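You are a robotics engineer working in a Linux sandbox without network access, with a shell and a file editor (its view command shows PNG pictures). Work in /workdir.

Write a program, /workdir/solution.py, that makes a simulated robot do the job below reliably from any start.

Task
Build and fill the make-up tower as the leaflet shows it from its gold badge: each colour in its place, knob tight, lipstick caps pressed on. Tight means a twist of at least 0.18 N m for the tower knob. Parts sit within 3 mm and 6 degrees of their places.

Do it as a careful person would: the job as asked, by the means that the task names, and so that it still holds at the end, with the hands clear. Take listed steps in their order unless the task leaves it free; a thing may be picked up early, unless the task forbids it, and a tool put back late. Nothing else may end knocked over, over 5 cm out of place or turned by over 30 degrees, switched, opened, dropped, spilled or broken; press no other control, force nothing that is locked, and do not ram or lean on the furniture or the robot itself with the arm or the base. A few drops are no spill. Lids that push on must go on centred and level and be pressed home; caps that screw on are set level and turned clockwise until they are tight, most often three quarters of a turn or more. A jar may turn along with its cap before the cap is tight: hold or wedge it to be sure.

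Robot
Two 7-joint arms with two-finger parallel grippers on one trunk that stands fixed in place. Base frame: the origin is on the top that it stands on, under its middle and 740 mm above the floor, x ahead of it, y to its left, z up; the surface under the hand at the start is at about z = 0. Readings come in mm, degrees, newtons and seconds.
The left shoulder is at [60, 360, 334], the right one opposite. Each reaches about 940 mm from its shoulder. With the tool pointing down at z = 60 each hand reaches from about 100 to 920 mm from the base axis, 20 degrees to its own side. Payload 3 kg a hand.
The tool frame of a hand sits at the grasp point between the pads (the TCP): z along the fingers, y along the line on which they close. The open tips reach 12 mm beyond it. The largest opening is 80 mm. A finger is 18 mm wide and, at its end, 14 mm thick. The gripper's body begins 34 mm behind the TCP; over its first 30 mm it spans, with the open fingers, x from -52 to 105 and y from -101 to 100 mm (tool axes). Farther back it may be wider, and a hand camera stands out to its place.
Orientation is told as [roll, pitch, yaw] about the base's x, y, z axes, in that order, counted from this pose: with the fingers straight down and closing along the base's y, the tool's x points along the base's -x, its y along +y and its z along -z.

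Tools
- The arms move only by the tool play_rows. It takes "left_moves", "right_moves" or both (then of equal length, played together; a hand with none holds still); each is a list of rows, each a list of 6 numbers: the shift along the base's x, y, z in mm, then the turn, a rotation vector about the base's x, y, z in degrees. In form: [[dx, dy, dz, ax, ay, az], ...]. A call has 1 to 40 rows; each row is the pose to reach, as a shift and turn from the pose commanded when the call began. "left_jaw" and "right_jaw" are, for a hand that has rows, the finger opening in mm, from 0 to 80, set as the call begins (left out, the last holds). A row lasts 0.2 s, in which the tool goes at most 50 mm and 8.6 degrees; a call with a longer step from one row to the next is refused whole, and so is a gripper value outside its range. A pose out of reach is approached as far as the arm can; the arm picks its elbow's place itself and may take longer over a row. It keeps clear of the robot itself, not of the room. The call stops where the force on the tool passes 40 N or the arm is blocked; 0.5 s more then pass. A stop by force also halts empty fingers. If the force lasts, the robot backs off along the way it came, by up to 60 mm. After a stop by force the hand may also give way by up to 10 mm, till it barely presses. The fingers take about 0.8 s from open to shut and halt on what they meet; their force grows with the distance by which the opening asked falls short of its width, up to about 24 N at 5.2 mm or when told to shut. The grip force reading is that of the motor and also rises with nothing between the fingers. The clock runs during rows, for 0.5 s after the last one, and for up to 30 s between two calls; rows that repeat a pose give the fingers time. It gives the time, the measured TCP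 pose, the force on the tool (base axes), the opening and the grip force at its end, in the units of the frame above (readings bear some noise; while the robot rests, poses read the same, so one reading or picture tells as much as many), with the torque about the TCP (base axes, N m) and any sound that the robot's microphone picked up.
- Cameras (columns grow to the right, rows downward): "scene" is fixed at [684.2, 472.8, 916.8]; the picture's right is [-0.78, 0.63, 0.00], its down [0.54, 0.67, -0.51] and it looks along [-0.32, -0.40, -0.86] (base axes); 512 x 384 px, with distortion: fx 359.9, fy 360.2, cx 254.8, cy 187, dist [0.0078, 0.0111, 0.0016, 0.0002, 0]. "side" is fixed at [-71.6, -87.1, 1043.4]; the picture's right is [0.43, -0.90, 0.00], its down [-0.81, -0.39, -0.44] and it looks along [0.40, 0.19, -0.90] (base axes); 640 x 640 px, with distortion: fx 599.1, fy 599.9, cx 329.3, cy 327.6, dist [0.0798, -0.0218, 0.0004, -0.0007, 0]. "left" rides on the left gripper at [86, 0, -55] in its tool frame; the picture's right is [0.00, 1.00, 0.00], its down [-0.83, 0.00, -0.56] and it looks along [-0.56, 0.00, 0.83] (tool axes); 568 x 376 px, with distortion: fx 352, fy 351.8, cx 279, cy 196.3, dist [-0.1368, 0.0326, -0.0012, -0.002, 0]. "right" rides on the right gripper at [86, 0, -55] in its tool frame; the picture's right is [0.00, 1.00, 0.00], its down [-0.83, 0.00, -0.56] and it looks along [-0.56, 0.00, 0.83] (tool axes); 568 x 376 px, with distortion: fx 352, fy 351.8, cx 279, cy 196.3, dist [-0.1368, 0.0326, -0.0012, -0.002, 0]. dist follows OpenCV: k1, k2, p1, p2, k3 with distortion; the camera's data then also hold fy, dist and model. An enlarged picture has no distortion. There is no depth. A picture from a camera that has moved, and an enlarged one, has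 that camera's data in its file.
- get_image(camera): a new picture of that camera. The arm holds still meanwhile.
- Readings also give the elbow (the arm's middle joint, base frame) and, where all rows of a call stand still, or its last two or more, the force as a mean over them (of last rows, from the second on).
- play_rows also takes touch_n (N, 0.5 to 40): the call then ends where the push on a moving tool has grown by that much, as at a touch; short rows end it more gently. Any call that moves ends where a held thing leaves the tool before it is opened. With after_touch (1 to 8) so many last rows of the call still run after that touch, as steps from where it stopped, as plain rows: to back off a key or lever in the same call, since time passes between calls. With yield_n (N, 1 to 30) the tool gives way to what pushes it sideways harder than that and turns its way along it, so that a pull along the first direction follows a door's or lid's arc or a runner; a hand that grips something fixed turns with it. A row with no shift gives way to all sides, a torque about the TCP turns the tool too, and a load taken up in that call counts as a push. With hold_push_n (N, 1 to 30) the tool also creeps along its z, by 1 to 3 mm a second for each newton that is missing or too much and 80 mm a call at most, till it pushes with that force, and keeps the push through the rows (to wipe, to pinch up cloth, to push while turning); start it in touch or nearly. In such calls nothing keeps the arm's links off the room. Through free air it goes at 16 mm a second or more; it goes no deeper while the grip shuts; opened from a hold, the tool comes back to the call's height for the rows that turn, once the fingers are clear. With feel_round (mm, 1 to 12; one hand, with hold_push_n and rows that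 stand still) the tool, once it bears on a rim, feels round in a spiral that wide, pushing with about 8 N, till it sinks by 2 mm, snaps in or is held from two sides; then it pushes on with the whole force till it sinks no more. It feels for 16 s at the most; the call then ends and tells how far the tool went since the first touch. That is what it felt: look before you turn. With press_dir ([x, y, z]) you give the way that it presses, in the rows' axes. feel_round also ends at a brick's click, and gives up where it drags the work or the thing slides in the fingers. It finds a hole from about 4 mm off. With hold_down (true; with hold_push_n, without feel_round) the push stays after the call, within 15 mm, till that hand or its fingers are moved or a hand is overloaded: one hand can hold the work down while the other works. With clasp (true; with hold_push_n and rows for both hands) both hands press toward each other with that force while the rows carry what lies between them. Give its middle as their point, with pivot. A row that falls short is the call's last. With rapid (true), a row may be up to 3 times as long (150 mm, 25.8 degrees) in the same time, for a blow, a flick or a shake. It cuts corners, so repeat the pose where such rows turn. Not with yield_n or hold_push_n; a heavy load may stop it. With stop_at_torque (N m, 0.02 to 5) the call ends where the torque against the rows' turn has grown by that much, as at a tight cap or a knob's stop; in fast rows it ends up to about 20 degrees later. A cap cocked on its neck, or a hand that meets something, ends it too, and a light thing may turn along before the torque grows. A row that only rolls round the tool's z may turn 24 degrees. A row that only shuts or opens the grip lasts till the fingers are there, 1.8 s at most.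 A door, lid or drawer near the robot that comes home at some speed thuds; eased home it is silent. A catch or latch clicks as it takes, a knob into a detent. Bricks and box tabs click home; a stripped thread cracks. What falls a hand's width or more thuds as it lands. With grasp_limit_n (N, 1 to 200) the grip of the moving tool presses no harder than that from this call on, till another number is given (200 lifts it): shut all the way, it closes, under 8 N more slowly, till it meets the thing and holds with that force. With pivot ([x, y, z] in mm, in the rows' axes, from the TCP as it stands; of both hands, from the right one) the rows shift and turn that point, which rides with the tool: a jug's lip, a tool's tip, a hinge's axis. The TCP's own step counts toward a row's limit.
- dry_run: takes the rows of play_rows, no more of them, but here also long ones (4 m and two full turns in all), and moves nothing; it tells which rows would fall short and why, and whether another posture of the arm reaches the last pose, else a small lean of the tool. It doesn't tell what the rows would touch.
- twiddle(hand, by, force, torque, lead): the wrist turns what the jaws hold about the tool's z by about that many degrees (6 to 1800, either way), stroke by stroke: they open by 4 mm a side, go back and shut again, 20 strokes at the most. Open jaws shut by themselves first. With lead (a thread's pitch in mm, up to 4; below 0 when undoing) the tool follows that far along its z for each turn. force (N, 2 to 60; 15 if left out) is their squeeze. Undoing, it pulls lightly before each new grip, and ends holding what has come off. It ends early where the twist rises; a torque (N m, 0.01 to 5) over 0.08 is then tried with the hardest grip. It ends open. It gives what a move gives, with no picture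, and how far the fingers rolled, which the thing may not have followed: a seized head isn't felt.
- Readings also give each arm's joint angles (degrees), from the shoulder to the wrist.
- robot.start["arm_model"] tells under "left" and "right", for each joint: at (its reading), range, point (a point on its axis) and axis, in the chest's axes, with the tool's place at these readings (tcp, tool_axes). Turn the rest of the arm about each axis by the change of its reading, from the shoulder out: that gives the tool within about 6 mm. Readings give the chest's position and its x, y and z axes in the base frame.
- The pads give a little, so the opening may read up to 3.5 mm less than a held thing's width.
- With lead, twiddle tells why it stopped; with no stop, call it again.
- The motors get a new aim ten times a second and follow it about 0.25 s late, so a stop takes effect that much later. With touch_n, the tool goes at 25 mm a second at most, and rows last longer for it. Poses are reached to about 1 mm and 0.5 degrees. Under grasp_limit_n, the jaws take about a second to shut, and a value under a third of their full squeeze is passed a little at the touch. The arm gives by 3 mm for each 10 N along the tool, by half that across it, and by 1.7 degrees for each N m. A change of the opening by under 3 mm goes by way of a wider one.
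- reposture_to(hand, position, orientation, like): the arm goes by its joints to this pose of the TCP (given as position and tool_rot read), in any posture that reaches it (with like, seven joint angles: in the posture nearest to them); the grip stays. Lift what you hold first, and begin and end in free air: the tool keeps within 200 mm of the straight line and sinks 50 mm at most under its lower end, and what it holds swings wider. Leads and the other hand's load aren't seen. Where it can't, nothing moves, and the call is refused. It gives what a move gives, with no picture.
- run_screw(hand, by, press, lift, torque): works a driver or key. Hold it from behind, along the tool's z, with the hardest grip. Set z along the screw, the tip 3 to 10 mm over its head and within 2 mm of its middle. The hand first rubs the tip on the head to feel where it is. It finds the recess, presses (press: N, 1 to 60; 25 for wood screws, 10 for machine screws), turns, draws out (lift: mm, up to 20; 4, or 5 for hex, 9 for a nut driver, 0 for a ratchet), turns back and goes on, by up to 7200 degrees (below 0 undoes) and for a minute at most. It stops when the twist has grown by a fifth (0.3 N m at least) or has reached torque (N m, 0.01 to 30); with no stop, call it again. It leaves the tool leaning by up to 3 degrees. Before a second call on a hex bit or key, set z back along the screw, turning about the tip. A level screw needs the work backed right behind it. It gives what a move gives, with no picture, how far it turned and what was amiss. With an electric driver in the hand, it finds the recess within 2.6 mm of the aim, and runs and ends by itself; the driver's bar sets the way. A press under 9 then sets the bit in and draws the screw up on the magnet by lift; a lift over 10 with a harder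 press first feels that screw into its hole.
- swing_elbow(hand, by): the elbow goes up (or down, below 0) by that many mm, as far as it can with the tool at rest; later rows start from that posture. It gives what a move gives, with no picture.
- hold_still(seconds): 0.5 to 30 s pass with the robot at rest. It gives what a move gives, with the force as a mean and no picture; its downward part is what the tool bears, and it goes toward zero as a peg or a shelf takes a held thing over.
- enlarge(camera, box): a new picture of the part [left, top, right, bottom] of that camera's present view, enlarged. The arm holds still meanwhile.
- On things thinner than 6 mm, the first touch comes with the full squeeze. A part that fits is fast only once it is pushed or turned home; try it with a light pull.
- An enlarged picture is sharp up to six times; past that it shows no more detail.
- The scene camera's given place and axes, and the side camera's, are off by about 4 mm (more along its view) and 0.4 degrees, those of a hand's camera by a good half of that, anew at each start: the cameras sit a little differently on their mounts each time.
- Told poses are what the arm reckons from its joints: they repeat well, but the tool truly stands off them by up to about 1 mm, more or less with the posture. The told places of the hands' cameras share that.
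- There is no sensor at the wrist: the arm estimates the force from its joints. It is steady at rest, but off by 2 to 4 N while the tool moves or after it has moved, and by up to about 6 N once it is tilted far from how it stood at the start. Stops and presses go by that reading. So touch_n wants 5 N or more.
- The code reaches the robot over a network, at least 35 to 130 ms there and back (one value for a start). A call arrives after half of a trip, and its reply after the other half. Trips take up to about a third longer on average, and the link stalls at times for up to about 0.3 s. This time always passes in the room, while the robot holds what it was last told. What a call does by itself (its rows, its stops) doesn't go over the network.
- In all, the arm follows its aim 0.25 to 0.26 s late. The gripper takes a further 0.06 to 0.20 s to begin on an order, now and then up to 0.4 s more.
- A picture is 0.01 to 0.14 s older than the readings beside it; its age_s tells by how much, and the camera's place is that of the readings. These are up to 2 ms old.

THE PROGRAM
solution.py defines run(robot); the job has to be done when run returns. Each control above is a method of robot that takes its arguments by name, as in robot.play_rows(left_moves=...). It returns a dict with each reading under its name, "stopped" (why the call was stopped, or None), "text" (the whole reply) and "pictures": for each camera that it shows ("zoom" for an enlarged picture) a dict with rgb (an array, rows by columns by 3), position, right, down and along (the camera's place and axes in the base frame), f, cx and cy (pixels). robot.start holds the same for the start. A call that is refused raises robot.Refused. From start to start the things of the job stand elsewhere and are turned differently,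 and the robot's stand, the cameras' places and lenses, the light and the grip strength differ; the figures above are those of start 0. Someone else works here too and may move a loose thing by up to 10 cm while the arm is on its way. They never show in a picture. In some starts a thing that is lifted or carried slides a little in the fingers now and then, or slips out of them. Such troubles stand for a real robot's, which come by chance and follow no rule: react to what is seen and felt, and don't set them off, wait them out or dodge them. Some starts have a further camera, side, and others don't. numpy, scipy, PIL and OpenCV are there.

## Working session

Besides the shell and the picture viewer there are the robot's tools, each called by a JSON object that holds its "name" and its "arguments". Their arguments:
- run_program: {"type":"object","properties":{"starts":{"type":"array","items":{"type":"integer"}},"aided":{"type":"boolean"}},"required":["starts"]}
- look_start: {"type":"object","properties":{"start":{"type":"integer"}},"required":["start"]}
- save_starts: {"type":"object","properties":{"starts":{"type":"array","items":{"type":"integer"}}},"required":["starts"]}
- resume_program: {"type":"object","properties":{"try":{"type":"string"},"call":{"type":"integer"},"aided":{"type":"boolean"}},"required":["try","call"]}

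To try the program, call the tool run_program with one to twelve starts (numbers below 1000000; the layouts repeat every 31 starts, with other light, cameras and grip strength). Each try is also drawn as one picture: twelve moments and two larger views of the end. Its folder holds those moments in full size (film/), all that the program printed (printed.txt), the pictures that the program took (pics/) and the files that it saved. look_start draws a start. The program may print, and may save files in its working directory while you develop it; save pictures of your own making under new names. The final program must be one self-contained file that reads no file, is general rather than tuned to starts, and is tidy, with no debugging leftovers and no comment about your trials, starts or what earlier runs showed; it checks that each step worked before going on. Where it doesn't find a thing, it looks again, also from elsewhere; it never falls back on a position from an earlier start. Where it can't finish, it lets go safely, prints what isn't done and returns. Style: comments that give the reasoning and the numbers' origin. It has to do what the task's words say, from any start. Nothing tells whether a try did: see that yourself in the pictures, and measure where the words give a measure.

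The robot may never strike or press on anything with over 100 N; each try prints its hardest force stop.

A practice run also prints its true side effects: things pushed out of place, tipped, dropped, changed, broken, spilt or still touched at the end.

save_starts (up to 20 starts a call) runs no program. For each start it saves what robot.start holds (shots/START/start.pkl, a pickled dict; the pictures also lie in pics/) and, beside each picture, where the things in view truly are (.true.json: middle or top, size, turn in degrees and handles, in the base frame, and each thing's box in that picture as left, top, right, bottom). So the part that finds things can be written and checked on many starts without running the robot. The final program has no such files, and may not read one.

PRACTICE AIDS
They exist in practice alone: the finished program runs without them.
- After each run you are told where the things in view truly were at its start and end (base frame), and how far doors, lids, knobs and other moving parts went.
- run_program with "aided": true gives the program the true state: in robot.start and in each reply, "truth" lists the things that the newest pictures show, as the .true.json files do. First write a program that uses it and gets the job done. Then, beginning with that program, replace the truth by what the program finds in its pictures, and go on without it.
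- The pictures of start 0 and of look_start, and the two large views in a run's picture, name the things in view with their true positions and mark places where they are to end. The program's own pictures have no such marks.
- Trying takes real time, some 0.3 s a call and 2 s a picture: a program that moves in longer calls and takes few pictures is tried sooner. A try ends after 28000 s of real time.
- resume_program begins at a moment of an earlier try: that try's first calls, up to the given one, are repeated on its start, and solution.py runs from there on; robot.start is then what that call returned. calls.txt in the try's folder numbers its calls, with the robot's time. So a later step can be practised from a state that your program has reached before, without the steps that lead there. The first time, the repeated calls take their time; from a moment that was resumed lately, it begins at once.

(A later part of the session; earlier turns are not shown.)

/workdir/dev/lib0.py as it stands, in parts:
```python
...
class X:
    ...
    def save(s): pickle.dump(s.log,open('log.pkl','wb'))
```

```bash
cd /workdir; cat src/f_scene.py
```

```text
# ---------------------------------------------------------------- keeping track of the things

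class Thing:
    """Something on the table, in a hand, or on another thing: in the fin rack or in the tower."""

    def __init__(self, kind, pose, on=None):
        self.kind, self.pose, self.shape, self.on = kind, pose, SHAPES[kind], on
        self.seated, self.tries = False, 0  # the tries to seat it count from when it last stood on the table

    def solids(self):
        return placed(self.pose, self.shape)

    def root(self):
        return self.on.root() if self.on else self


# What to look for, plain things first: each hides its part of the pictures from the later ones.
# `period` is the turn after which it looks the same; `least` lies between the matches of the thing
# itself and those of its look-alikes.
Sought = namedtuple("Sought", "count paint period least")
SOUGHT = {"tray": Sought(1, "white", 90, 0.25), "fin rack": Sought(1, "fin", 180, 0.25),
          "wooden rack": Sought(1, "wood", 180, 0.6), **{colour: Sought(1, colour, 0, 0.4) for colour in POTS[1:]},
          **{colour: Sought(1, colour, 0, 0.12) for colour in LIPSTICKS[::-1]},
          "knob": Sought(1, "gold", 0, 0.3), "cap": Sought(4, "gold", 0, 0.35), "black": Sought(1, "black", 0, 0.5),
          "fin": Sought(4, "fin", 180, 0.25), "base": Sought(1, "white", 90, 0.2)}
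LIKELY, GOOD, SURE = 0.3, 0.44, 0.55  # in close pictures a fallen thing matches by 0.47 or more, a look-alike by less
GROOVES = [shift(0, 34 * k, 4) for k in (-1.5, -0.5, 0.5, 1.5)]
FULL_RACK = SHAPES["fin rack"] + [solid for groove in GROOVES for solid in placed(groove, SHAPES["fin"])]
# Camera position, yaw and lean for the left hand; with their mirror images they cover the table.
VIEWS = [((240, 420, 450), 0, 40), ((440, 350, 480), 0, 34), ((400, 30, 480), 0, 24),
         ((230, 110, 450), 0, 38), ((250, 170, 430), -10, 62)]
OTHER_VIEWS = [((420, 520, 430), 30, 30), ((480, 200, 430), 0, 10), ((330, 60, 400), -40, 34),
               ((200, 130, 380), 30, 55), ((260, 560, 400), -20, 40)]


def rests(kind):
    """Sets of poses in which a thing may rest on the table: standing, and after a fall."""
    return [[turn(z=yaw) for yaw in range(0, SOUGHT[kind].period or 1, 4)], *FALLEN.get(kind, [])]


def wall(side, width):
    """A wall may stand 125 beyond the table's end; 35 of that are kept spare."""
    return box((-2000, 2000), (side * (width + 90), side * 2000), (0, 2000))


class Scene:
    """The two hands and all that is known to be round them."""

    def __init__(self, robot):
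        self.hands = [Hand(robot, name) for name in HANDS]
        self.things, self.base, self.setbacks = [], None, (Trouble, robot.Refused)
        self.walls = [wall(side, NARROWEST) for side in (-1, 1)]
        self.refused, self.blocked = [], []  # hands and poses that didn't work out, or where something was in the way
        self.doubted = []  # things that weren't where they were thought to be

    def all(self, kind):
        return [thing for thing in self.things if thing.kind == kind]

    def others(self, *skipped):
        """The solids that stand on the table."""
        skipped = [*skipped, *[hand.load for hand in self.hands]]
        return [*POST, *[solid for hand in self.hands for solid in hand.arm.foot],
                *[solid for thing in self.things if thing not in skipped for solid in thing.solids()]]

    def other(self, hand):
        return self.hands[hand is self.hands[0]]

    # ------------------------------------------------------------ moving through free air

    def gaps(self, tools, opening, skipped):
        """How near the gripper comes to anything at each tool pose, up to 12."""
        balls = hand_balls(opening)
        centres = balls[:, :3] @ tools[..., :3, :3].swapaxes(-1, -2) + tools[..., None, :3, 3]
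        return clearance(centres, balls[:, 3], [TABLE, *self.walls, *self.others(skipped)], 12)

    def costs(self, hand, tools, ways, opening, skipped=None):
        """For each tool pose, how awkward it is to come down to it along its way; inf if it can't be done."""
        costs = np.full(len(tools), np.inf)
        stations = np.repeat(tools[:, None], 7, 1)
        stations[..., :3, 3] += np.array([0, 10, 22, 36, 55, HOVER, HOVER])[:, None] * ways[:, None]
        stations[:, -1, 2, 3] = np.maximum(stations[:, -1, 2, 3], TRAVEL)
        gaps, balls = self.gaps(stations, opening, skipped).min(1), hand_balls(opening)
        free = (gaps > 0.5) & (np.linalg.norm(tools[:, :2, 3] - hand.arm.shoulder[:2], axis=1) < 900)
        for other, tool in self.refused + self.blocked:
            free &= (other is not hand) | (np.abs(tools - tool)[:, :3].max(1) > [0.1, 0.1, 0.1, 8]).any(1)
        if free.any():
            poses = stations[free][:, [0, -2, -1]].reshape(-1, 4, 4)
            joints, reached = hand.arm.solve(poses, hand.arm.seeds(poses), 25)
            centres, radii = hand.arm.balls(joints, balls[balls[:, 3] > 20])
            tall = POST[-1:] + [solid for leaflet in self.all("leaflet") for solid in leaflet.solids()]
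            low = [TABLE, *[solid for thing in self.things if thing is not hand.load for solid in thing.solids()]]
            room = np.min([clearance(centres[:, FOREARM:], radii[FOREARM:], self.other(hand).resting, 70) - 20,
                           clearance(centres[:, FOREARM:], radii[FOREARM:], tall, 50),
                           clearance(centres[:, FOREARM:HAND], radii[FOREARM:HAND], low, 50) - 3,
                           clearance(centres[:, UPPER_ARM:], radii[UPPER_ARM:], self.walls, 70) - 10], 0)
            slack = np.where(reached & (room > 10), hand.arm.slack(joints), -np.inf).reshape(-1, 3).min(1)
            rolled = np.ptp(joints[:, 6].reshape(-1, 3), axis=1) > 90
            swung = np.abs(joints[:, 2]).reshape(-1, 3).max(1)  # the robot may swing its elbow the other way
            costs[free] = (10 / gaps[free] + np.maximum(20 - slack, 0) / 8 + np.where(rolled, np.inf, swung / 20)
                           + np.maximum(40 - room.reshape(-1, 3).min(1), 0) / 15)
        return costs

    def route(self, hand, goal):
        """Rows up, across and down to the goal, if there is a way."""
        arm, ends = hand.arm, np.array([raised(hand.aim), raised(goal)])
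        # Detours lead through the open space before the shoulder, or up and away from the post at either end.
        poses = np.array([*ends, tool_pose((380, 280 * hand.side, 380), 0),
                          *[shift(x, 100 * hand.side, 150) @ pose for pose in ends for x in (0, 80)]])
        (start, end, home, *aside), reached = arm.solve(poses, arm.seeds(poses))
        start[6] += 360 * round((hand.joints[6] - start[6]) / 360)
        vias = [[]] + [[np.r_[q, (start[6] + end[6]) * share / 2 + home[6] * (1 - share)]]
                       for q in (home[:6], (start + end + home)[:6] / 3) for share in (1, 0.5)]
        vias += [[np.r_[home[:6], start[6]], np.r_[home[:6], end[6]]], *np.array(aside)[reached[3:], None]]
        tall = POST + self.other(hand).bulk(self.other(hand).joints)
        solids, balls = self.others() + tall, hand_balls(80)
        step = 28 if hand.load else 45  # what slips out at speed flies far
        up, down, best = paced([hand.aim, ends[0]], step), paced([ends[1], goal], step), (-np.inf, [])
        for via in vias * int(reached[1]):
            # The tool goes as if the joints turned evenly, which keeps them in range.
            knots = [start, *via, end]
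            joints = np.vstack([np.linspace(a, b, 40) for a, b in zip(knots, knots[1:])])
            across = paced([ends[0], *map(raised, arm.tool(joints[1:-1])), ends[1]], step)
            centres, radii = arm.balls(arm.track(hand.joints, up + across)[len(up) - 1:], balls)
            gaps = np.min([clearance(centres[:, HAND:], radii[HAND:], solids),
                           clearance(centres[:, FOREARM + 1:HAND], radii[FOREARM + 1:HAND], tall),
                           clearance(centres[:, UPPER_ARM:], radii[UPPER_ARM:], self.walls) + 10], 0)
            # The ends may be close to something; the way between them should be no closer.
            spare = gaps.min() - min(25, gaps[0] - 2, gaps[-1] - 2)
            if spare > best[0] and gaps.min() > min(3, gaps[0] - 3):
                best = spare, up + across + down
            if best[0] >= 0:
                break
        return best[1]

    def way_to(self, hand, goal, then=()):
        """The rows to the goal, once the robot has agreed to them and to the further poses."""
        self.park(self.other(hand))
        if not hand.load and hand.twisted() > 75:
            self.park(hand)
        for first in (True, False):
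            rows = self.route(hand, goal)
            if rows and hand.can_follow([*rows, *then]):
                return rows
            # It may still get there from its resting posture. With a load, that long way is the last resort.
            if not first or hand.load and rows or not self.park(hand):
                self.refused.append((hand, [goal, *then][-1]))
                raise OutOfReach(f"the {hand.name} hand has no way there")

    def go(self, hand, goal, then=()):
        rows = self.way_to(hand, goal, then)
        hand.trail = [pose for pose in rows[::-1] if pose[2, 3] > TRAVEL - 1]
        stopped = hand.play(rows, None if hand.load else 80)
        if stopped or not hand.is_at(goal, 6):
            self.blocked.append((hand, [goal, *then][-1]))
            raise Trouble(f"the {hand.name} hand didn't arrive ({stopped})")

    def park(self, hand):
        """Brings a hand to its resting pose and posture, and tells whether it had to move."""
        if hand.is_at(hand.rest, 10) and hand.twisted() < 20:
            return False
        for retrace in (True, False):
            # Where the elbow would swing out to a wall, the hand only gets clear, and goes on joint by joint.
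            if rows := self.route(hand, hand.rest) or self.route(hand, hand.clear):
                hand.play(rows)
                break
            # Out of a corner it gets by the way that it came.
            hand.play(paced([hand.aim, raised(hand.aim), *hand.trail]) if retrace else
                      paced([hand.aim, raised(hand.aim, 320)]))
        hand.trail = []
        if not hand.is_at(hand.rest, 10) or hand.twisted() >= 20:
            hand.untwist()
        return True

    # ------------------------------------------------------------ looking

    def overview(self, hand, views):
        views = np.array([camera_at((x, y * hand.side, z), yaw * hand.side, lean) for (x, y, z), yaw, lean in views])
        pictures = []
        for view in views[np.isfinite(self.costs(hand, views, np.zeros((len(views), 3)), 80))]:
            with suppress(OutOfReach):
                self.go(hand, view)
                pictures.append(hand.look())
        return pictures

    def views_round(self, pose, height, suits=lambda eye: True):
        """Yields pictures of a place from ever new sides, for as long as they are asked for."""
        scales, yaws = np.array(list(itertools.product((1, 1.5), range(0, 360, 30)))).T
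        views = np.array([shift(*pose[:2, 3]) @ turn(z=yaw) @ camera_at((-190 * scale, 0, height * scale), 0, 0)
                          for scale, yaw in zip(scales, yaws)])
        costs = np.array([self.costs(hand, views, np.zeros((len(views), 3)), 80) for hand in self.hands])
        costs[(costs > 4) | [not suits((view @ CAMERA)[:3, 3]) for view in views]] = np.inf
        costs += 6 * scales + [[9 * bool(hand.load)] for hand in self.hands]
        while np.isfinite(costs).any():
            h, k = np.unravel_index(costs.argmin(), costs.shape)
            costs[h, k] = np.inf
            with suppress(OutOfReach):
                self.go(self.hands[h], views[k])
                angles = np.abs((yaws - yaws[k] + 180) % 360 - 180)
                costs += np.where(angles > 0, np.maximum(90 - angles, 0) / 15, np.inf)
                costs[1 - h] += 1
                yield self.hands[h].look()

    def ever_wider(self, pose):
        """Yields sets of pictures: round the place, if one is given, and then of the whole table."""
        if pose is not None:
            yield list(itertools.islice(self.views_round(pose, 320), 3))
        for views in (VIEWS, OTHER_VIEWS):
            yield [picture for hand in self.hands for picture in self.overview(hand, views)]

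    def survey(self):
        """Finds the leaflet and the walls, which are in the arms' way, then the base and all loose things."""
        pictures = []
        for views in (VIEWS, OTHER_VIEWS):
            for hand in self.hands:
                new = self.overview(hand, views)
                if views is VIEWS:
                    hand.calibrate(new)
                pictures += new
            overview = Overview(pictures)
            leaflet = overview.leaflet()
            self.things = [] if leaflet is None else [Thing("leaflet", leaflet)]
            self.walls = [wall(side, overview.width(side)) for side in (-1, 1)]
            # Another wall stands 180 behind the leaflet's foot.
            self.walls += [box((thing.pose[0, 3] + 145, 2000), (-2000, 2000), (0, 2000)) for thing in self.things]
            found = overview.find(SHAPES["base"][:2], "white", [np.eye(4)], self.others(), 3)
            note("base", leaflet, found)
            if self.things and found and found[0][0] > SOUGHT["base"].least:
                self.base = Thing("base", found[0][1])
                self.things.append(self.base)
                self.find_standing(pictures)
                return pictures
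        raise Trouble("the base wasn't found" if self.things else "the leaflet wasn't found")

    def outfit(self, thing):
        """The shape of a thing with its fins or lipsticks, whose colours give sure edges, and all other solids."""
        parts = [thing] + [part for part in self.things if part.on is thing and part.kind in ("fin", *LIPSTICKS)]
        return [solid for part in parts for solid in placed(inverse(thing.pose), part.solids())], self.others(*parts)

    def whole(self, root):
        """The shape of a thing with all that is on it, and all other solids."""
        parts = [thing for thing in self.things if thing.root() is root]
        return [solid for part in parts for solid in placed(inverse(root.pose), part.solids())], self.others(*parts)

    def find_badge(self, earlier):
        """Turns the base's frame to the badge, which is outside the rim in line with a slot. Tells if it was seen."""
        base, pose, pictures, found = self.base, self.base.pose, [], None
        shape, others = self.whole(base)
        patch = np.array([turn(z=angle)[:3, 0] * 88 + [0, 0, z] for angle in range(-7, 8, 2) for z in (8, 12, 16)])
        for picture in self.views_round(base.pose, 225):
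            pictures.append(picture)
            if len(pictures) < 2:
                continue
            pose = fit(pictures, base.shape[:2], base.pose, others, reaches=(8, 4, 2))[0]
            pose = settle(pictures[-3:], shape, [pose @ turn(z=yaw) for yaw in range(-45, 45, 3)], 2, others, 2)
            gold = [[], [], [], []]
            for k, view in itertools.product(range(4), [*earlier, *pictures]):
                points = carried(pose @ turn(z=90 * k), patch)
                shown = view.shows(points, others + placed(pose, shape))
                if unit(view.camera[:3, 3] - points[0]) @ (pose @ turn(z=90 * k))[:3, 0] > 0.2 and shown.mean() > 0.4:
                    gold[k].append(likeness(view.at(view.pixels(points[shown])[None]), "gold").mean())
            # The badge shows as 0.6 or more and the bare rim as next to nothing. A side that no picture
            # shows counts as between them, so that it is taken in the end if the other three are bare.
            scores = [max(side, default=0.3) for side in gold]
            note("badge", pose, scores, match(pictures, shape, pose, others))
            second, best = sorted(scores)[-2:]
            found = pose @ turn(z=90 * np.argmax(scores)) if best > second + 0.2 else None
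            if found is not None and best > 0.5:
                break
        self.move(base, pose if found is None else found)
        return found is not None

    def candidates(self, overview, kind, rests):
        """Scores and poses of the likeliest places of one more such thing, the best first."""
        shape, paint = FULL_RACK if kind == "fin rack" else SHAPES[kind], SOUGHT[kind].paint
        tries = 10 if paint in ("gold", "black") else 4  # these have many look-alikes
        found = [item for poses in rests for item in overview.find(shape, paint, poses, self.others(), tries)]
        return sorted(found, key=lambda item: -item[0])

    def is_new(self, kind, pose):
        known = [solid for thing in self.all(kind) for solid in thing.solids()]
        return clearance(carried(pose, [[0, 0, 18]]), np.zeros(1), known) > 5

    def find_standing(self, pictures):
        """Adds all the things that these pictures show standing on the table."""
        overview = Overview(pictures)
        for kind, sought in SOUGHT.items():
            found = self.candidates(overview, kind, rests(kind)[:1]) if len(self.all(kind)) < sought.count else []
            note(kind, found[:sought.count + 2])
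            for score, pose in found:
                if score > sought.least and len(self.all(kind)) < sought.count and self.is_new(kind, pose):
                    self.things.append(Thing(kind, pose))
                    if kind == "fin rack":
                        self.things += [Thing("fin", pose @ groove, self.things[-1]) for groove in GROOVES]

    def examine(self, thing):
        """How well two close looks from different sides bear out a thing on the table. They also tell how it rests."""
        pictures, others = list(itertools.islice(self.views_round(thing.pose, 225), 2)), self.others(thing)
        spot = shift(*carried(thing.pose, [0, 0, height_of(thing.kind) / 2])[:2])
        found = [settle(pictures, thing.shape, [spot @ pose for pose in poses], 14, others, 2)
                 for poses in rests(thing.kind)]
        scores = [match(pictures, thing.shape, pose, others, SOUGHT[thing.kind].paint) or 0 for pose in found]
        note("examine", thing.kind, thing.pose, len(pictures), found, scores)
        thing.pose = found[np.argmax(scores)]
        return max(scores)

    def doubt(self, kind, pose):
        """What is taken off the score of a find at a place where the same has been a mistake before."""
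        return 0.15 * sum(thing.kind == kind and alike(thing.pose, pose) for thing in self.doubted)

    def on_table(self, kind, pictures, tried):
        """Yields scores and things: whatever might be one more of this kind gets a close look, if it hasn't had one."""
        found = sorted(self.candidates(Overview(pictures), kind, rests(kind)),
                       key=lambda item: self.doubt(kind, item[1]) - item[0])
        note(kind, found[:4])
        for score, pose in found[:4]:
            if score > 0.7 * SOUGHT[kind].least and all(apart(pose, other) > 25 for other in tried):
                tried.append(pose)
                if (score := self.examine(thing := Thing(kind, pose))) > LIKELY and self.is_new(kind, thing.pose):
                    yield score, thing
                else:
                    self.doubted.append(Thing(kind, pose))

    def in_tower(self, kind):
        """Yields score and thing if one has fallen into the tower. It is sought at its seats and by its colour."""
        shape, others, paint = SHAPES[kind], self.others(), SOUGHT[kind].paint
        pictures = list(itertools.islice(self.views_round(self.base.pose, 260), 3))
        middle = shift(z=height_of(kind) / 2)
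        places = [anchor.pose @ seat.offset @ middle for seat in STEPS for anchor in self.all(seat.anchor)
                  if seat.kind == kind and self.is_new(kind, anchor.pose @ seat.offset)]
        points = carried(self.base.pose, np.vstack([disc(80, 4) + [0, 0, z] for z in range(24, 130, 4)]))
        points = points[clearance(points[:, None], np.zeros(1), others, 10) > 4]
        votes = sum(picture.strange(points, paint, others) for picture in pictures)
        places.append(shift(*points[np.argmax(votes)]) @ turn(z=heading(self.base.pose)))
        found = [tumble(pictures, shape, place, middle, others) for place in places]
        scores = [(match(pictures, shape, pose, others, paint) or 0)
                  * (min(pose[2, 3], (pose @ middle @ middle)[2, 3]) > FLOOR - 3) for pose in found]
        note("in tower", kind, [inverse(self.base.pose) @ p for p in places], votes.max(), found, scores)
        if max(scores) > LIKELY:
            yield max(scores), Thing(kind, found[np.argmax(scores)], self.base)

    def look_for(self, kind, near=None):
        """Looks till one more thing of this kind is known: near a place, in the tower, and all over the table."""
        tried, best, found = [], -np.inf, None
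        for number, pictures in enumerate(self.ever_wider(near)):
            for score, thing in itertools.chain(self.on_table(kind, pictures, tried),
                                                self.in_tower(kind) if number == 0 else ()):
                if (score := score - self.doubt(kind, thing.pose)) > best:
                    best, found = score, thing
                if best > SURE:
                    break
            if best > GOOD:
                break
        if not found:
            raise Trouble(f"the {NAMES.get(kind, kind)} wasn't found")
        self.things.append(found)
        if kind == "cap":
            self.find_mouth(found)

    def find_mouth(self, cap):
        """Turns a cap's pose end for end, if need be. Its closed end shades smoothly, its mouth is streaked."""
        def facing(eye):
            return unit(eye - carried(cap.pose, [0, 0, 18.5])) @ cap.pose[:3, 2]

        patch = disc(7, 1)
        smooth = np.array([patch[:, 0] ** a * patch[:, 1] ** b for a in range(3) for b in range(3 - a)]).T
        for picture in self.views_round(cap.pose, 225, lambda eye: abs(facing(eye)) > 0.5):
            cap.pose, score = self.locate(cap, [picture], 6)
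            closed = facing(picture.camera[:3, 3]) > 0
            points = carried(cap.pose, patch + [0, 0, 37 * closed])
            if score > SOUGHT["cap"].least and picture.shows(points, self.others(cap)).all():
                shades = np.log(picture.at(picture.pixels(points)[None])[0].mean(-1) + 0.03)
                streaks = np.std(shades - smooth @ np.linalg.lstsq(smooth, shades, rcond=None)[0])
                note("mouth", cap.pose, closed, streaks)
                if closed == (streaks > 0.08):  # the closed end gives up to 0.04, the mouth 0.2 and more
                    cap.pose = cap.pose @ on_its_head(37)[0]
                return

    def follow(self, root, pictures):
        """Finds the tower or the fin rack, with all that is on it, up to 100 mm from its place. Tells if it did."""
        (shape, others), pose = self.whole(root), root.pose
        # What shows of it changes on the way, hence the steps.
        for radius, step, yaws in ((115, 5, range(-40, 41, 10)), (30, 3, range(-45, 46, 5))):
            pose = search(pictures, shape, [pose @ turn(z=yaw) for yaw in yaws], disc(radius, step), others, step)
        pose = settle(pictures, shape, [pose], 6, others)
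        score = match(pictures, shape, pose, others) or 0
        note("again", root.kind, difference(root.pose, pose), score)
        if score > SOUGHT[root.kind].least:
            self.move(root, pose)
        return score > SOUGHT[root.kind].least

    def find_again(self, lost):
        """Finds a thing that isn't where it was, by itself or with what it is on."""
        root = lost.root()
        if root.kind in ("base", "fin rack"):
            before = root.pose
            for pictures in self.ever_wider(root.pose):
                if self.follow(root, pictures := nearest(pictures, root.pose, 3)) or root is not self.base:
                    break
            else:
                raise Trouble("the tower wasn't found again")
            if root is self.base and np.abs(difference(before, root.pose)).max() > 5:
                self.find_badge(pictures)  # its four sides are alike
            sought = SOUGHT[lost.kind]
            score = match(pictures, lost.shape, lost.pose, self.others(lost), sought.paint) or 0
            note("still there", lost.kind, score)
            if lost is root or any(thing.on is lost for thing in self.things) or score > sought.least:
                return
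        self.things.remove(lost)
        self.doubted.append(lost)
        self.look_for(lost.kind, lost.pose)

    def locate(self, thing, pictures, radius, rise=0.6, whole=False):
        """The thing's pose near the known one, and how well the newest picture shows it there."""
        shape, others = self.whole(thing) if whole else self.outfit(thing)
        yaws = (0, -5, 5, -10, 10) if radius > 5 and (SOUGHT[thing.kind].period or lies(thing.pose)) else (0,)
        poses = [nudged(thing.pose, np.r_[np.zeros(5), yaw]) for yaw in yaws]
        in_groove = thing.on in self.all("fin rack")  # where a fin may lean by up to 10 degrees
        if in_groove and radius > 5:
            poses = [upright(pose) @ turn(x=lean) for pose in poses for lean in (0, -4, 4, -8, 8)]
        # The arm's own error in height, up to 1 mm, would shift what it sees aslant; so the height is fitted too.
        pose = settle(pictures, shape, poses, radius, others, 1.5, (10, 10, rise, 3 * in_groove, 0, 5))
        score = match(pictures[-1:], shape, pose, others, thing.kind != "fin rack" and SOUGHT[thing.kind].paint) or 0
        note("locate" if rise < 1 else "sits", thing.kind, difference(thing.pose, pose), score)
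        pose[2, 3] = thing.pose[2, 3]
        return pose, score

    def confirm(self, thing, pictures, radius):
        """Brings the pose of a thing, or of the tower that it is part of, up to date."""
        in_tower = thing is self.base or thing.seated
        if in_tower and radius > 5:  # a white part by itself may also match when it is turned
            self.move(self.base, self.locate(self.base, pictures, radius, whole=True)[0])
        pose, score = self.locate(thing, pictures, 1 if in_tower else radius)
        self.move(thing, pose)
        # From straight above a thing matches less well, but there are no look-alikes to tell it from any more.
        least = min(SOUGHT[thing.kind].least * (1 if radius > 5 else 0.6), 0.3)
        if in_tower:
            # Even in the hand's shade the tower matches by 0.19, and at a wrong place by 0.11 at the most.
            shape, others = self.whole(self.base)
            score, least = match(pictures[-1:], shape, self.base.pose, others) or 0, 0.14
            note("tower", score)
        if score < least:
            raise Lost(thing)

    def move(self, thing, pose):
        """What is loose on another thing moves by itself; all else with what it is on, and what is on it."""
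        change, loose = pose @ inverse(thing.pose), thing.on and not thing.seated
        for part in [thing] if loose else [part for part in self.things if part.root() is thing.root()]:
            part.pose = change @ part.pose
```

```bash
cd /workdir; python3 -c "
from PIL import Image, ImageDraw
ns=['222','228','230','236','242','247','250','254','257']
W=Image.new('RGB',(568*3,376*3))
for i,n in enumerate(ns):
    im=Image.open(f'runs/035_start116/pics/{n}_right.png').convert('RGB'); ImageDraw.Draw(im).text((5,5),n,fill='yellow'); W.paste(im,(568*(i%3),376*(i//3)))
W.save('/tmp/v.png')"; cat dev/build.py; ls dev
```

```text
import sys,re,base64
names=['a_base','b_parts','d_arm','c_vision','e_rig','f_scene','g_job']
s=''.join(open(f'/workdir/src/{n}.py').read() for n in names)
if len(sys.argv)>1 and sys.argv[1]=='final':
    open(sys.argv[2] if len(sys.argv)>2 else '/workdir/solution.py','w').write(re.sub(r'(?m)^ *note\(.*\n','',s))
else:
    extra=sys.argv[1] if len(sys.argv)>1 else ''
    s+='\n'+open('/workdir/dev/harness.py').read()+'\n'+(open(extra).read() if extra else '')
    m=re.search(r"^RESUME='(.*)'",s,re.M)
    if m: s=s.replace(m.group(0),'RESUME=%r'%base64.b64encode(open(m.group(1),'rb').read()))
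    open('/workdir/solution.py','w').write(s)
__pycache__
blind.py
build.py
calls.py
col.py
common.py
dev
dims.py
ev.sh
f_job_old.py
g1.pkl
g2.pkl
g_job_v1.py
harness.py
k0.py
k1.py
layouts.pkl
lib0.py
log.py
m.png
m2.png
m2.py
m3.py
m4.py
m5.py
meas.py
mk.py
mklay.py
mkstate.py
mock.py
mockall.sh
mont.py
ov.py
rep.py
room.py
runs
see.py
state.pkl
stops.py
surv.py
survey0.py
t1.py
t10.py
t11.py
t12.py
t13.py
t14.py
t15.py
t16.py
t17.py
t18.py
t19.py
t2.py
t20.py
t21.py
t22.py
t23.py
t24.py
t25.py
t26.py
t27.py
t28.py
t29.py
t3.py
t30.py
t31.py
t32.py
t33.py
t34.py
t35.py
t36.py
t37.py
t38.py
t39.py
t4.py
t40.py
t41.py
t42.py
t43.py
t44.py
t45.py
t46.py
t47.py
t48.py
t49.py
t5.py
t50.py
t51.py
t52.py
t53.py
t54.py
t55.py
t56.py
t57.py
t58.py
t59.py
t6.py
t60.py
t61.py
t62.py
t63.py
t64.py
t65.py
t7.py
t8.py
t9.py
tr.py
unused.py
x1.py
x2.py
x3.py
x4.py
x5.py
x6.py
x7.py
x_drop.py
xc.py
```

View /tmp/v.png

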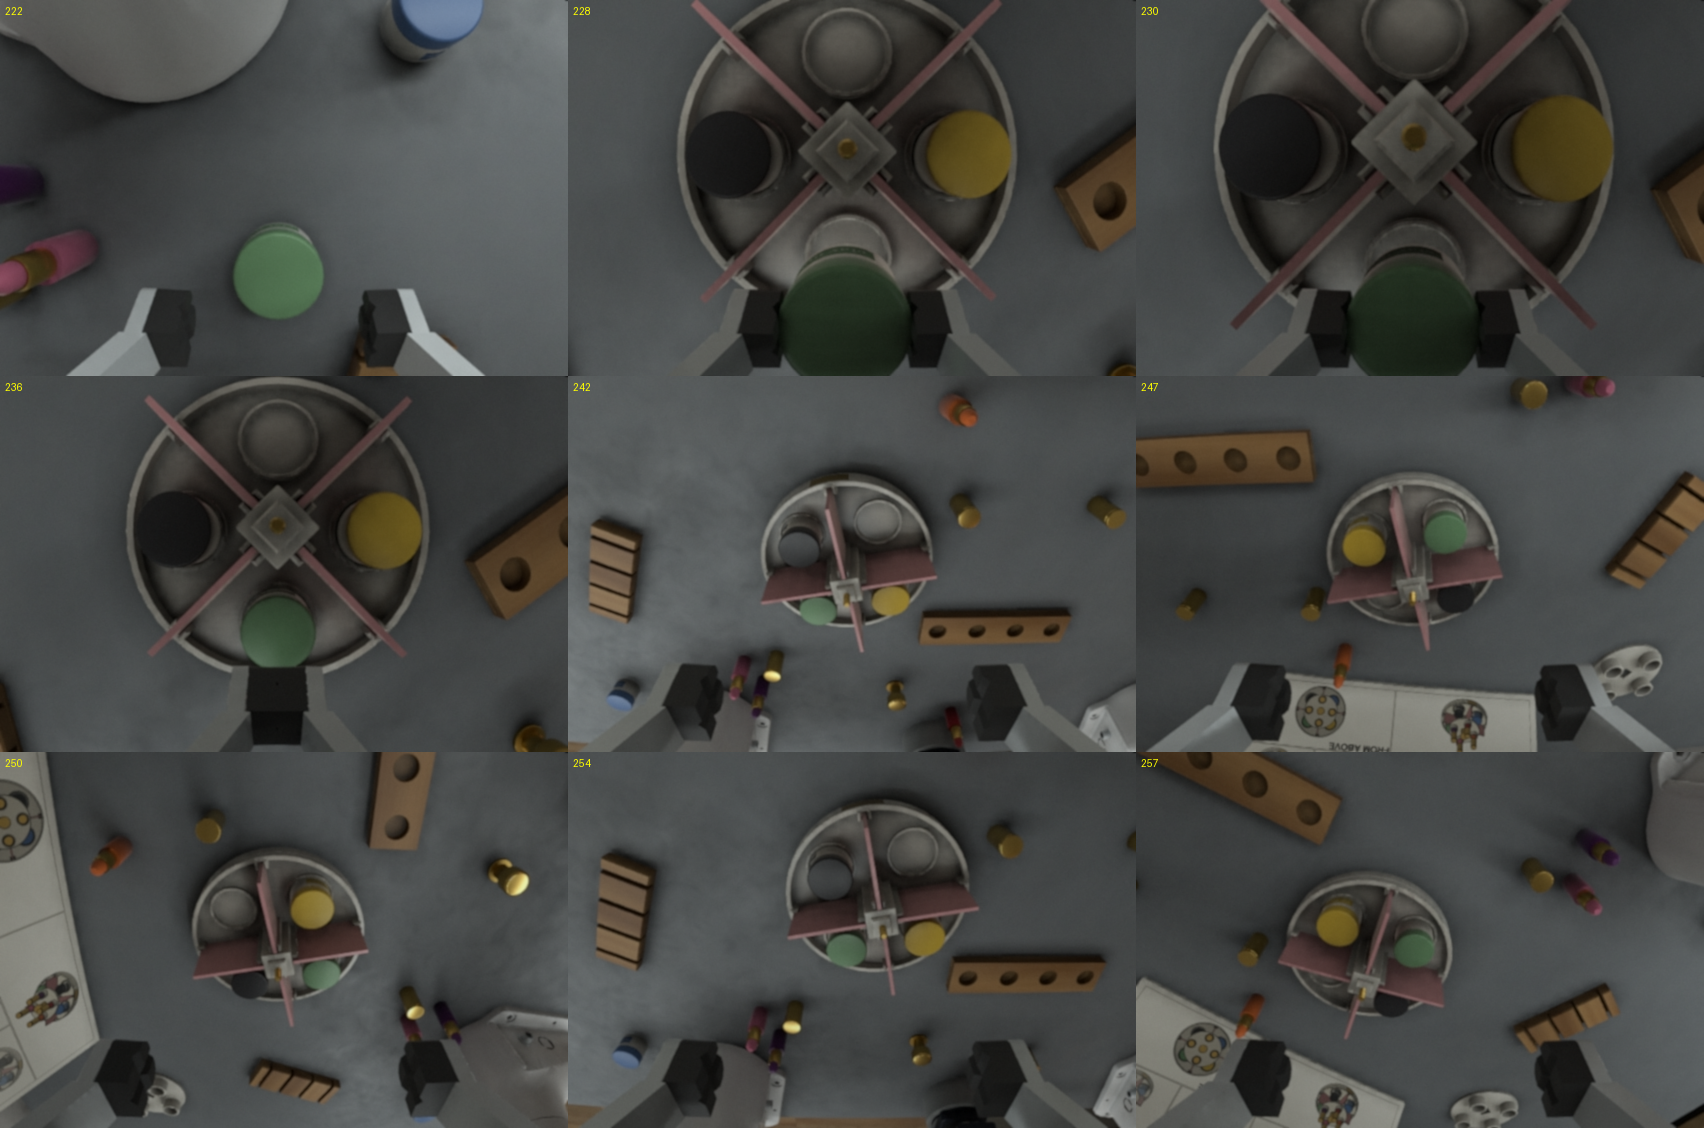

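```bash
cd /workdir; grep -h pressed runs/03[34]_*/notes.txt | awk '{print $3, $4}' | python3 -c "
import sys,collections,numpy as np
d=collections.defaultdict(list)
for l in sys.stdin:
    k,v=l.split(); d['pot' if k in ('black','green','blue','yellow') else k].append(float(v))
for k,v in d.items(): print(k,len(v),np.round(np.sort(v),1).tolist())
"; cp solution.py /tmp/final_035.py; cat > solution.py <<'E'
def run(robot):
    print({k: v for k, v in robot.start.items() if k not in ("pictures", "arm_model")})
E
cat dev/harness.py; cat src/e_rig.py
```

```text
pot 96 [-0.5, -0.4, -0.4, -0.4, -0.3, -0.3, -0.3, -0.3, -0.2, -0.2, -0.2, -0.1, -0.1, -0.1, -0.1, -0.1, -0.1, -0.0, -0.0, -0.0, -0.0, -0.0, -0.0, -0.0, -0.0, 0.0, 0.0, 0.0, 0.0, 0.0, 0.0, 0.0, 0.1, 0.1, 0.1, 0.1, 0.1, 0.1, 0.1, 0.1, 0.1, 0.1, 0.1, 0.2, 0.2, 0.2, 0.2, 0.2, 0.2, 0.2, 0.2, 0.2, 0.2, 0.2, 0.2, 0.2, 0.2, 0.2, 0.2, 0.2, 0.2, 0.3, 0.3, 0.3, 0.3, 0.3, 0.3, 0.3, 0.3, 0.3, 0.3, 0.3, 0.4, 0.4, 0.4, 0.4, 0.4, 0.4, 0.4, 0.5, 0.5, 0.5, 0.5, 0.6, 0.6, 0.6, 0.6, 0.6, 0.6, 0.6, 0.6, 0.6, 0.6, 0.7, 0.7, 0.8]
cap 96 [-0.2, -0.1, -0.1, -0.1, -0.1, -0.0, 0.0, 0.0, 0.0, 0.0, 0.0, 0.0, 0.0, 0.1, 0.1, 0.1, 0.1, 0.1, 0.1, 0.1, 0.1, 0.1, 0.1, 0.2, 0.2, 0.2, 0.2, 0.2, 0.2, 0.2, 0.2, 0.2, 0.2, 0.3, 0.3, 0.3, 0.3, 0.3, 0.3, 0.3, 0.3, 0.3, 0.3, 0.3, 0.3, 0.4, 0.4, 0.4, 0.4, 0.4, 0.4, 0.4, 0.4, 0.4, 0.4, 0.4, 0.4, 0.5, 0.5, 0.5, 0.5, 0.5, 0.5, 0.5, 0.5, 0.5, 0.5, 0.5, 0.5, 0.6, 0.6, 0.6, 0.6, 0.6, 0.6, 0.6, 0.6, 0.7, 0.7, 0.7, 0.7, 0.7, 0.7, 0.7, 0.8, 0.8, 0.8, 0.8, 0.8, 0.8, 0.9, 0.9, 1.0, 1.0, 1.0, 1.1]
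fin 10 [-0.2, -0.1, 0.0, 0.1, 0.2, 0.2, 0.2, 0.3, 0.3, 0.5]
# ======== development harness
import pickle as _pk, time as _tm, sys as _sys, os as _os
def _fmt(v):
    if isinstance(v,np.ndarray) and v.shape==(4,4): return '<%.1f %.1f %.1f|%.1f%s>'%(*v[:3,3],heading(v),' s%.1f'%slant(v) if slant(v)>.05 else '')
    if isinstance(v,(np.ndarray,list,tuple)): return '['+' '.join(_fmt(x) for x in v)+']'
    if isinstance(v,(float,np.floating)): return ('%.2f' if abs(v)<3 else '%.1f')%v
    return str(v)
class Proxy:
    def __init__(s,robot,n=0): s.r=robot; s.start=robot.start; s.Refused=robot.Refused; s.n=n; s.last=None; s.npic=0; s.spent=0; s.t0=_tm.time(); s.simt=s.sim0=robot.start.get('time',0)
    def __getattr__(s,name):
        def f(**k):
            if s.simt-s.sim0>LIMIT: raise RuntimeError('time limit')
            t=_tm.time(); r=getattr(s.r,name)(**k); s.spent+=_tm.time()-t; s.n+=1; s.last=r; s.simt=r.get('time',s.simt)
            with open('calls.pkl','ab') as o: _pk.dump((s.n,name,k,r),o)
            return r
        return f
_P=None
def note(*a):
    with open('notes.txt','a') as o: o.write('%d '%_P.n+' '.join(_fmt(x) for x in a)+'\n')
def snapshot(job,tag):
    d=dict(n=_P.n,start={k:v for k,v in _P.start.items() if k not in('pictures','text','truth')},done=len(STEPS)-len(_STEPS),walls=[tuple(w) for w in job.walls],
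           things=[dict(kind=t.kind,pose=t.pose,on=job.things.index(t.on) if t.on else None,fixed=t.seated,tries=t.tries) for t in job.things],
           hands=[{k:((job.things.index(v) if v else None) if k=='load' else v) for k,v in vars(h).items() if k not in('robot','arm','resting')} for h in job.hands])
    _pk.dump(d,open(f'state_{_P.n:04d}_{tag}.pkl','wb'))
def restore(path):
    import base64; d=_pk.loads(base64.b64decode(path)); _P.start=d['start']; _P.n=d['n']
    job=Job(_P); job.things=[Thing(t['kind'],t['pose']) for t in d['things']]
    for x,t in zip(job.things,d['things']): x.on=None if t['on'] is None else job.things[t['on']]
    for x,t in zip(job.things,d['things']): x.seated=t.get('fixed',x.root().kind=='base' and x.on is not None); x.tries=t.get('tries',0)
    job.base=job.all('base')[0]; del _STEPS[:d['done']]; job.walls=[Solid(*w) for w in d.get('walls',[])]
    for h,v in zip(job.hands,d['hands']):
        vars(h).update(v); h.load=job.things[h.load] if h.load is not None else None
    return job
RESUME=None
LIMIT=2000
_STEPS=list(STEPS)
def main(job):
    try: job.build(_STEPS)
    except Trouble as t: print('Stopped:',t,len(_STEPS)); note('STOPPED',t)
    job.withdraw()
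_pers=Job.persist; _again=Scene.find_again
def _persist(self,step,*a):
    snapshot(self,step.__name__+'_'+getattr(a[0],'kind','')); return _pers(self,step,*a)
def _find_again(self,lost):
    snapshot(self,'lost%d'%self.things.index(lost)); return _again(self,lost)
Job.persist=_persist; Scene.find_again=_find_again
def run(robot):
    global _P
    _P=Proxy(robot)
    job=restore(RESUME) if RESUME else Job(_P)
    try: main(job)
    except Exception:
        import traceback; note(traceback.format_exc()); print(traceback.format_exc().splitlines()[-1][:100])
    note('END real',round(_tm.time()-_P.t0),'in calls',round(_P.spent),'sim',_P.simt,'cpu',round(_tm.process_time()))


# ---------------------------------------------------------------- driving a hand

TRAVEL = 210.0  # the TCP's height on the way: a fin hangs 43 below it, and the full tower is 147 high
HOVER = 80.0  # this far over a thing the hand camera has it in the middle of its picture
EMPTY = 1.2  # a smaller opening holds nothing: a fin, the thinnest thing, reads 2.4
TABLE = box((-2000, 2000), (-2000, 2000), (-50, 0))


def raised(pose, height=TRAVEL):
    return shift(z=max(0, height - pose[2, 3])) @ pose


def paced(poses, step=45.0, angle=7.5):
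    """Rows at an even pace along a string of poses. A row may go 50 mm and turn 8.6 degrees."""
    changes = np.array([difference(a, b) for a, b in zip(poses, poses[1:])])
    lengths = np.maximum(np.linalg.norm(changes[:, :3], axis=1) / step, np.linalg.norm(changes[:, 3:], axis=1) / angle)
    ends = np.cumsum(lengths + 1e-9)
    marks = np.linspace(0, ends[-1], int(ends[-1]) + 2)[1:]
    legs = np.minimum(np.searchsorted(ends, marks), len(ends) - 1)
    return [nudged(poses[k + 1], changes[k] * (mark - ends[k]) / (lengths[k] + 1e-9)) for k, mark in zip(legs, marks)]


def spaced(start, end, step):
    """Even steps from one number to another, both included."""
    return np.linspace(start, end, int(np.ceil(abs(end - start) / step)) + 1)


class Hand:
    """One arm with its gripper, its camera and what it holds."""

    def __init__(self, robot, name):
        chest = shift(*robot.start["chest position"])
        chest[:3, :3] = np.array(robot.start["chest axes"]).T
        self.robot, self.name, self.arm = robot, name, Arm(robot.start["arm_model"][name], chest)
        self.side = 1 if name == "left" else -1
        self.mount = np.eye(4)  # how the camera sits off its told place
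        self.greys, self.offsets = [], []
        self.load = self.held = None  # the thing in the fingers, and its pose in the tool frame
        # High up before its own shoulder, a hand is out of the other one's way.
        self.rest = tool_pose((360, 410 * self.side, 560), 0)
        self.resting = self.bulk(self.arm.posture(self.rest))
        self.clear = tool_pose((400, 120 * self.side, 440), 0)  # far from the walls, the post and the table
        self.trail = []  # the way back from where it went last
        self.aim, self.readings = np.eye(4), 0
        self.read(robot.start)

    def read(self, reply):
        """Takes in the readings. The arm repeats more finely than they tell, so its aim follows their mean."""
        self.pose = shift(*reply[self.name + "_position"])
        self.pose[:3, :3] = Rotation.from_euler("xyz", reply[self.name + "_tool_rot"], degrees=True).as_matrix()
        self.pose = self.pose @ DOWN
        self.joints = np.array(reply[self.name + "_joint angles"], float)
        self.width = reply[self.name + "_width"]
        self.force, self.torque = (np.array(reply[self.name + key]) for key in ("_force", "_ft_torque"))
        off = difference(self.aim, self.pose)
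        lost = reply["stopped"] or np.linalg.norm(off[:3]) > 2.5 or np.linalg.norm(off[3:]) > 1.5
        self.readings = 1 if lost else min(self.readings + 1, 6)
        self.aim = nudged(self.aim, off / self.readings)
        if self.load and self.width < EMPTY:
            dropped, self.load = self.load, None
            dropped.pose = self.pose @ self.held
            note("DROPPED", dropped.kind, dropped.pose, reply["stopped"], reply.get("heard"))
            raise Lost(dropped)
        if self.load:
            self.load.pose = self.pose @ self.held

    def rows(self, poses):
        """Past half a turn a rotation vector flips over, but the robot wants it carried on."""
        rows = np.array([difference(self.aim, pose) for pose in poses])
        for before, spin in zip(rows[:, 3:], rows[1:, 3:]):
            spin[:] = min(spin, spin - 360 * unit(spin), key=lambda same: np.linalg.norm(same - before))
        return rows

    def play(self, poses, jaw=None, **options):
        """Goes through the poses and tells why it stopped, if it did."""
        if jaw is not None:
            options[self.name + "_jaw"] = float(jaw)
        while poses:
            # A call has 40 rows at most, and its rotation vectors have to stay under half a turn.
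            turns = np.array([np.linalg.norm(difference(self.aim, pose)[3:]) for pose in poses[:40]])
            count = np.argmax(np.r_[turns, 180] > 160)
            reply = self.robot.play_rows(**{self.name + "_moves": self.rows(poses[:count]).tolist()}, **options)
            self.aim, poses = poses[count - 1], poses[count:]
            self.read(reply)
            if reply["stopped"]:
                return reply["stopped"]
            poses = poses and paced([self.aim, poses[0]], 48, 8.2) + poses[1:]
            options.pop(self.name + "_jaw", None)
        return None

    def press(self, poses, **options):
        """Like play, against something that the arm gives way to: its aim stays where it was sent."""
        stopped = self.play(poses, **options)
        self.aim = self.aim if stopped else poses[-1]
        return stopped

    def line(self, *goals, step=45.0, **options):
        """Straight from goal to goal."""
        legs = zip([self.aim, *goals], goals)
        return self.play([pose for leg in legs for pose in paced(leg, step)], **options)

    def jaws(self, opening, **options):
        self.play([self.aim], opening, **options)

    def can_follow(self, poses):
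        """Whether the robot itself finds all of these poses in reach."""
        rows = self.rows(poses)[::-max(3, len(poses) // 39 + 1)][::-1]
        return "fall short" not in self.robot.dry_run(**{self.name + "_moves": rows.tolist()})["text"]

    def is_at(self, pose, margin):
        return np.abs(difference(self.pose, pose)).max() < margin

    def twisted(self):
        """How far the joints have wandered from the elbow-up posture, which they do over many moves."""
        return np.abs(self.joints - self.arm.posture(self.pose))[:6].max()

    def untwist(self):
        """Goes to the resting pose joint by joint."""
        with suppress(self.robot.Refused):
            reply = self.robot.reposture_to(hand=self.name, position=self.rest[:3, 3].tolist(), orientation=[0, 0, 0],
                                            like=self.arm.posture(self.rest).tolist())
            note("UNTWIST", self.name, self.joints, reply[self.name + "_joint angles"], reply["stopped"])
            self.aim = self.rest
            self.read(reply)

    def steady_torque(self):
        """The mean of a few readings at rest; a single one is off by about 0.05 N m."""
        torques = []
        for _ in range(4):
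            self.read(self.robot.hold_still(seconds=0.5))
            torques.append(self.torque)
        note("torques", np.array(torques)[:, 2])
        return np.mean(torques, 0)

    def bulk(self, joints):
        """The arm as solids, for the other one to keep off."""
        centres, radii = self.arm.balls(joints[None], beads((0, 0, -30), (0, 0, -200), 3, 105))
        return [cylinder(r, z - r, z + r, None, x, y) for (x, y, z), r in zip(centres[0], radii)] + self.arm.foot

    def look(self):
        """A new picture. The colour cast belongs to the camera, the brightness to each picture."""
        data = self.robot.get_image(camera=self.name)["pictures"][self.name]
        grey = table_grey(data["rgb"])
        self.greys.append(grey / grey.mean())
        # The cast is taken from the first pictures, which show mostly table.
        grey = np.median(self.greys[:5], 0) * grey.mean()
        # The camera's told place is steadier than the readings, but stands off them by a fixed shift.
        tool = camera_pose(data) @ inverse(CAMERA)
        self.offsets.append(self.pose[:3, 3] - tool[:3, 3])
        self.pose = shift(*np.mean(self.offsets, 0)) @ tool
        if self.load:
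            self.load.pose = self.pose @ self.held
        half = self.width / 2
        fingers = [solid for side in (-1, 1)
                   for solid in (box((-10.5, 10.5), (side * (half - 1.5), side * (half + 15)), (-7, 11)),
                                 box((-12, 12), (side * (half + 2), side * (half + 28)), (-40, -5)))]
        riders = placed(self.pose, fingers) + (self.load.solids() if self.load else [])
        return Picture(data, grey, self.pose @ CAMERA @ self.mount, riders)

    def calibrate(self, pictures):
        """Finds the camera's true place on its mount from the open fingers, and corrects the pictures.

        The black pads show two sure edges: the tip, and the seam to the white finger. Their places
        are means over many pictures. The unpainted boxes keep all other edges out of the fit.
        """
        pads, fingers = [], []
        for side in (-1, 1):
            inner, groove, seam, outer = side * (self.width / 2 + np.array([0, 3.5, 9.4, 14]))
            pads.append(box((0, 9), (groove, seam), (-3, 9.3), "pad"))
            fingers += [box((0, 9), (seam, outer), (-3, 9.3), "white"), box((-9, 9.1), (inner, groove), (-3, 9.4)),
                        box((-9, 9.1), (inner, outer), (-9, -3))]
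        changes = []
        for picture in pictures:
            tool, bare = picture.camera @ inverse(CAMERA), picture.without(len(picture.riders))
            mount = fit([bare], pads, tool, placed(tool, fingers), (0,) * 6, reaches=(7, 4, 2, 1, 0.7),
                        camera_spread=(2, 2, 3, 0.1, 0.1, 0.15))[1]
            changes.append(difference(np.eye(4), mount))
        self.mount = nudged(np.eye(4), np.median(changes, 0))
        for picture in pictures:
            picture.camera = picture.camera @ self.mount


def camera_at(position, yaw, lean):
    """The tool pose that has the hand camera at this position."""
    return tool_pose(position, yaw, lean) @ shift(*-CAMERA[:3, 3])
```

{"name": "resume_program", "arguments": {"try": "035_start116", "call": 205}}

```text
start 116: the program ran to its end; ended at 393 s after 0 calls; force stops 0; side effects: tower pot1 is still touched; picture: runs/036_start116/film.png
truly, at the start (base frame, mm): make-up tower base middle [364.0, 205.0, 45.0], turned 63.0 degrees; divider fin middle [290.0, 438.0, 32.0], turned -115.0 degrees; blue night cream pot middle [122.0, 483.0, 17.0], turned 131.0 degrees; red lipstick middle [76.0, -19.0, 32.0], turned 87.0 degrees; divider fin middle [321.0, 424.0, 32.0], turned -115.0 degrees; green clay mask pot middle [222.0, 387.0, 17.0], turned -77.0 degrees; pink lipstick middle [193.0, 285.0, 32.0], turned 175.0 degrees; divider fin middle [352.0, 410.0, 32.0], turned -115.0 degrees; yellow lip butter pot middle [376.0, 569.0, 17.0], turned 112.0 degrees; purple lipstick middle [153.0, 265.0, 32.0], turned 7.0 degrees; divider fin middle [383.0, 395.0, 32.0], turned -115.0 degrees; black eye gel pot middle [344.0, 640.0, 17.0], turned 177.0 degrees; orange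 lipstick middle [513.0, 57.0, 32.0], turned -4.0 degrees; lipstick tray middle [570.0, 459.0, 11.0], turned 146.0 degrees; gold lipstick cap middle [423.0, 34.0, 19.0], turned -6.0 degrees; gold lipstick cap middle [110.0, -88.0, 19.0], turned 51.0 degrees
truly, at the end (base frame, mm): make-up tower base middle [365.0, 146.0, 45.0], turned 101.0 degrees; divider fin middle [374.0, 100.0, 42.0], turned 101.0 degrees; blue night cream pot middle [122.0, 483.0, 17.0], turned 131.0 degrees; red lipstick middle [76.0, -19.0, 32.0], turned 87.0 degrees; divider fin middle [318.0, 137.0, 42.0], turned -169.0 degrees; green clay mask pot middle [321.0, 175.0, 31.0], turned 83.0 degrees; pink lipstick middle [193.0, 285.0, 32.0], turned 175.0 degrees; divider fin middle [356.0, 193.0, 42.0], turned -79.0 degrees; yellow lip butter pot middle [334.0, 102.0, 31.0], turned -42.0 degrees; purple lipstick middle [153.0, 265.0, 32.0], turned 7.0 degrees; divider fin middle [411.0, 156.0, 42.0], turned -169.0 degrees; black eye gel pot middle [394.0, 190.0, 31.0], turned -171.0 degrees; orange lipstick middle [513.0, 57.0, 32.0], turned -4.0 degrees; lipstick tray middle [570.0, 459.0, 11.0], turned 146.0 degrees; gold lipstick cap middle [423.0, 34.0, 19.0], turned -6.0 degrees; gold lipstick cap middle [110.0, -88.0, 19.0], turned 51.0 degrees
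{'stopped': "stopped in row 11 (right hand): the force on the tool changed by as much as was asked; the commanded pose now lies on the row's line, as far along as the tool got", 'text': "time: 392.9\nleft_position: [360.2, 410.2, 559.8]\nleft_tool_rot: [-0.3, -0.1, 0.2]\nleft_force: [1.6, -0.3, -0.8]\nleft_ft_torque: [-0.14, 0.4, 0.02]\nleft_width: 0.0\nleft_finger_force: 24.2\nleft_joint angles: [-9.2, -41.9, -0.3, 122.8, 0.1, 99.1, -9.2]\nleft_elbow: [-87.8, 335.9, 624.0]\nright_position: [322.3, 175.5, 62.6]\nright_tool_rot: [-0.1, 29.7, 146.1]\nright_force: [-0.1, -1.1, 2.4]\nright_ft_torque: [0.11, 0.18, 0.04]\nright_width: 0.0\nright_finger_force: 22.7\nright_joint angles: [63.6, 36.8, 7.1, 108.0, -43.7, 52.2, -44.0]\nright_elbow: [164.0, -127.0, 538.0]\nright joints allow a turn about the tool's z of: [190.0, -170.0]\nchest position: [0.1, -0.1, 334.0]\nchest axes: [[1.0, 0.0, 0.0], [0.0, 1.0, 0.0], [0.0, 0.0, 1.0]]\nhardest press of base, trunk or arm so far: 33 N\nstops so far: 1\nstopped in row 11 (right hand): the force on the tool changed by as much as was asked; the commanded pose now lies on the row's line, as far along as the tool got", 'time': 392.9, 'left_position': [360.2, 410.2, 559.8], 'left_tool_rot': [-0.3, -0.1, 0.2], 'left_force': [1.6, -0.3, -0.8], 'left_ft_torque': [-0.14, 0.4, 0.02], 'left_width': 0.0, 'left_finger_force': 24.2, 'left_joint angles': [-9.2, -41.9, -0.3, 122.8, 0.1, 99.1, -9.2], 'left_elbow': [-87.8, 335.9, 624.0], 'right_position': [322.3, 175.5, 62.6], 'right_tool_rot': [-0.1, 29.7, 146.1], 'right_force': [-0.1, -1.1, 2.4], 'right_ft_torque': [0.11, 0.18, 0.04], 'right_width': 0.0, 'right_finger_force': 22.7, 'right_joint angles': [63.6, 36.8, 7.1, 108.0, -43.7, 52.2, -44.0], 'right_elbow': [164.0, -127.0, 538.0], "right joints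 allow a turn about the tool's z of": [190.0, -170.0], 'chest position': [0.1, -0.1, 334.0], 'chest axes': [[1.0, 0.0, 0.0], [0.0, 1.0, 0.0], [0.0, 0.0, 1.0]], 'hardest press of base, trunk or arm so far': '33 N', 'stops so far': 1, 'stopped in row 11 (right hand)': "the force on the tool changed by as much as was asked; the commanded pose now lies on the row's line, as far along as the tool got"}
```

```bash
cd /workdir; python3 dev/build.py; sed -i 's/^LIMIT=2000/LIMIT=2600/' solution.py
```

```text
(no output)
```

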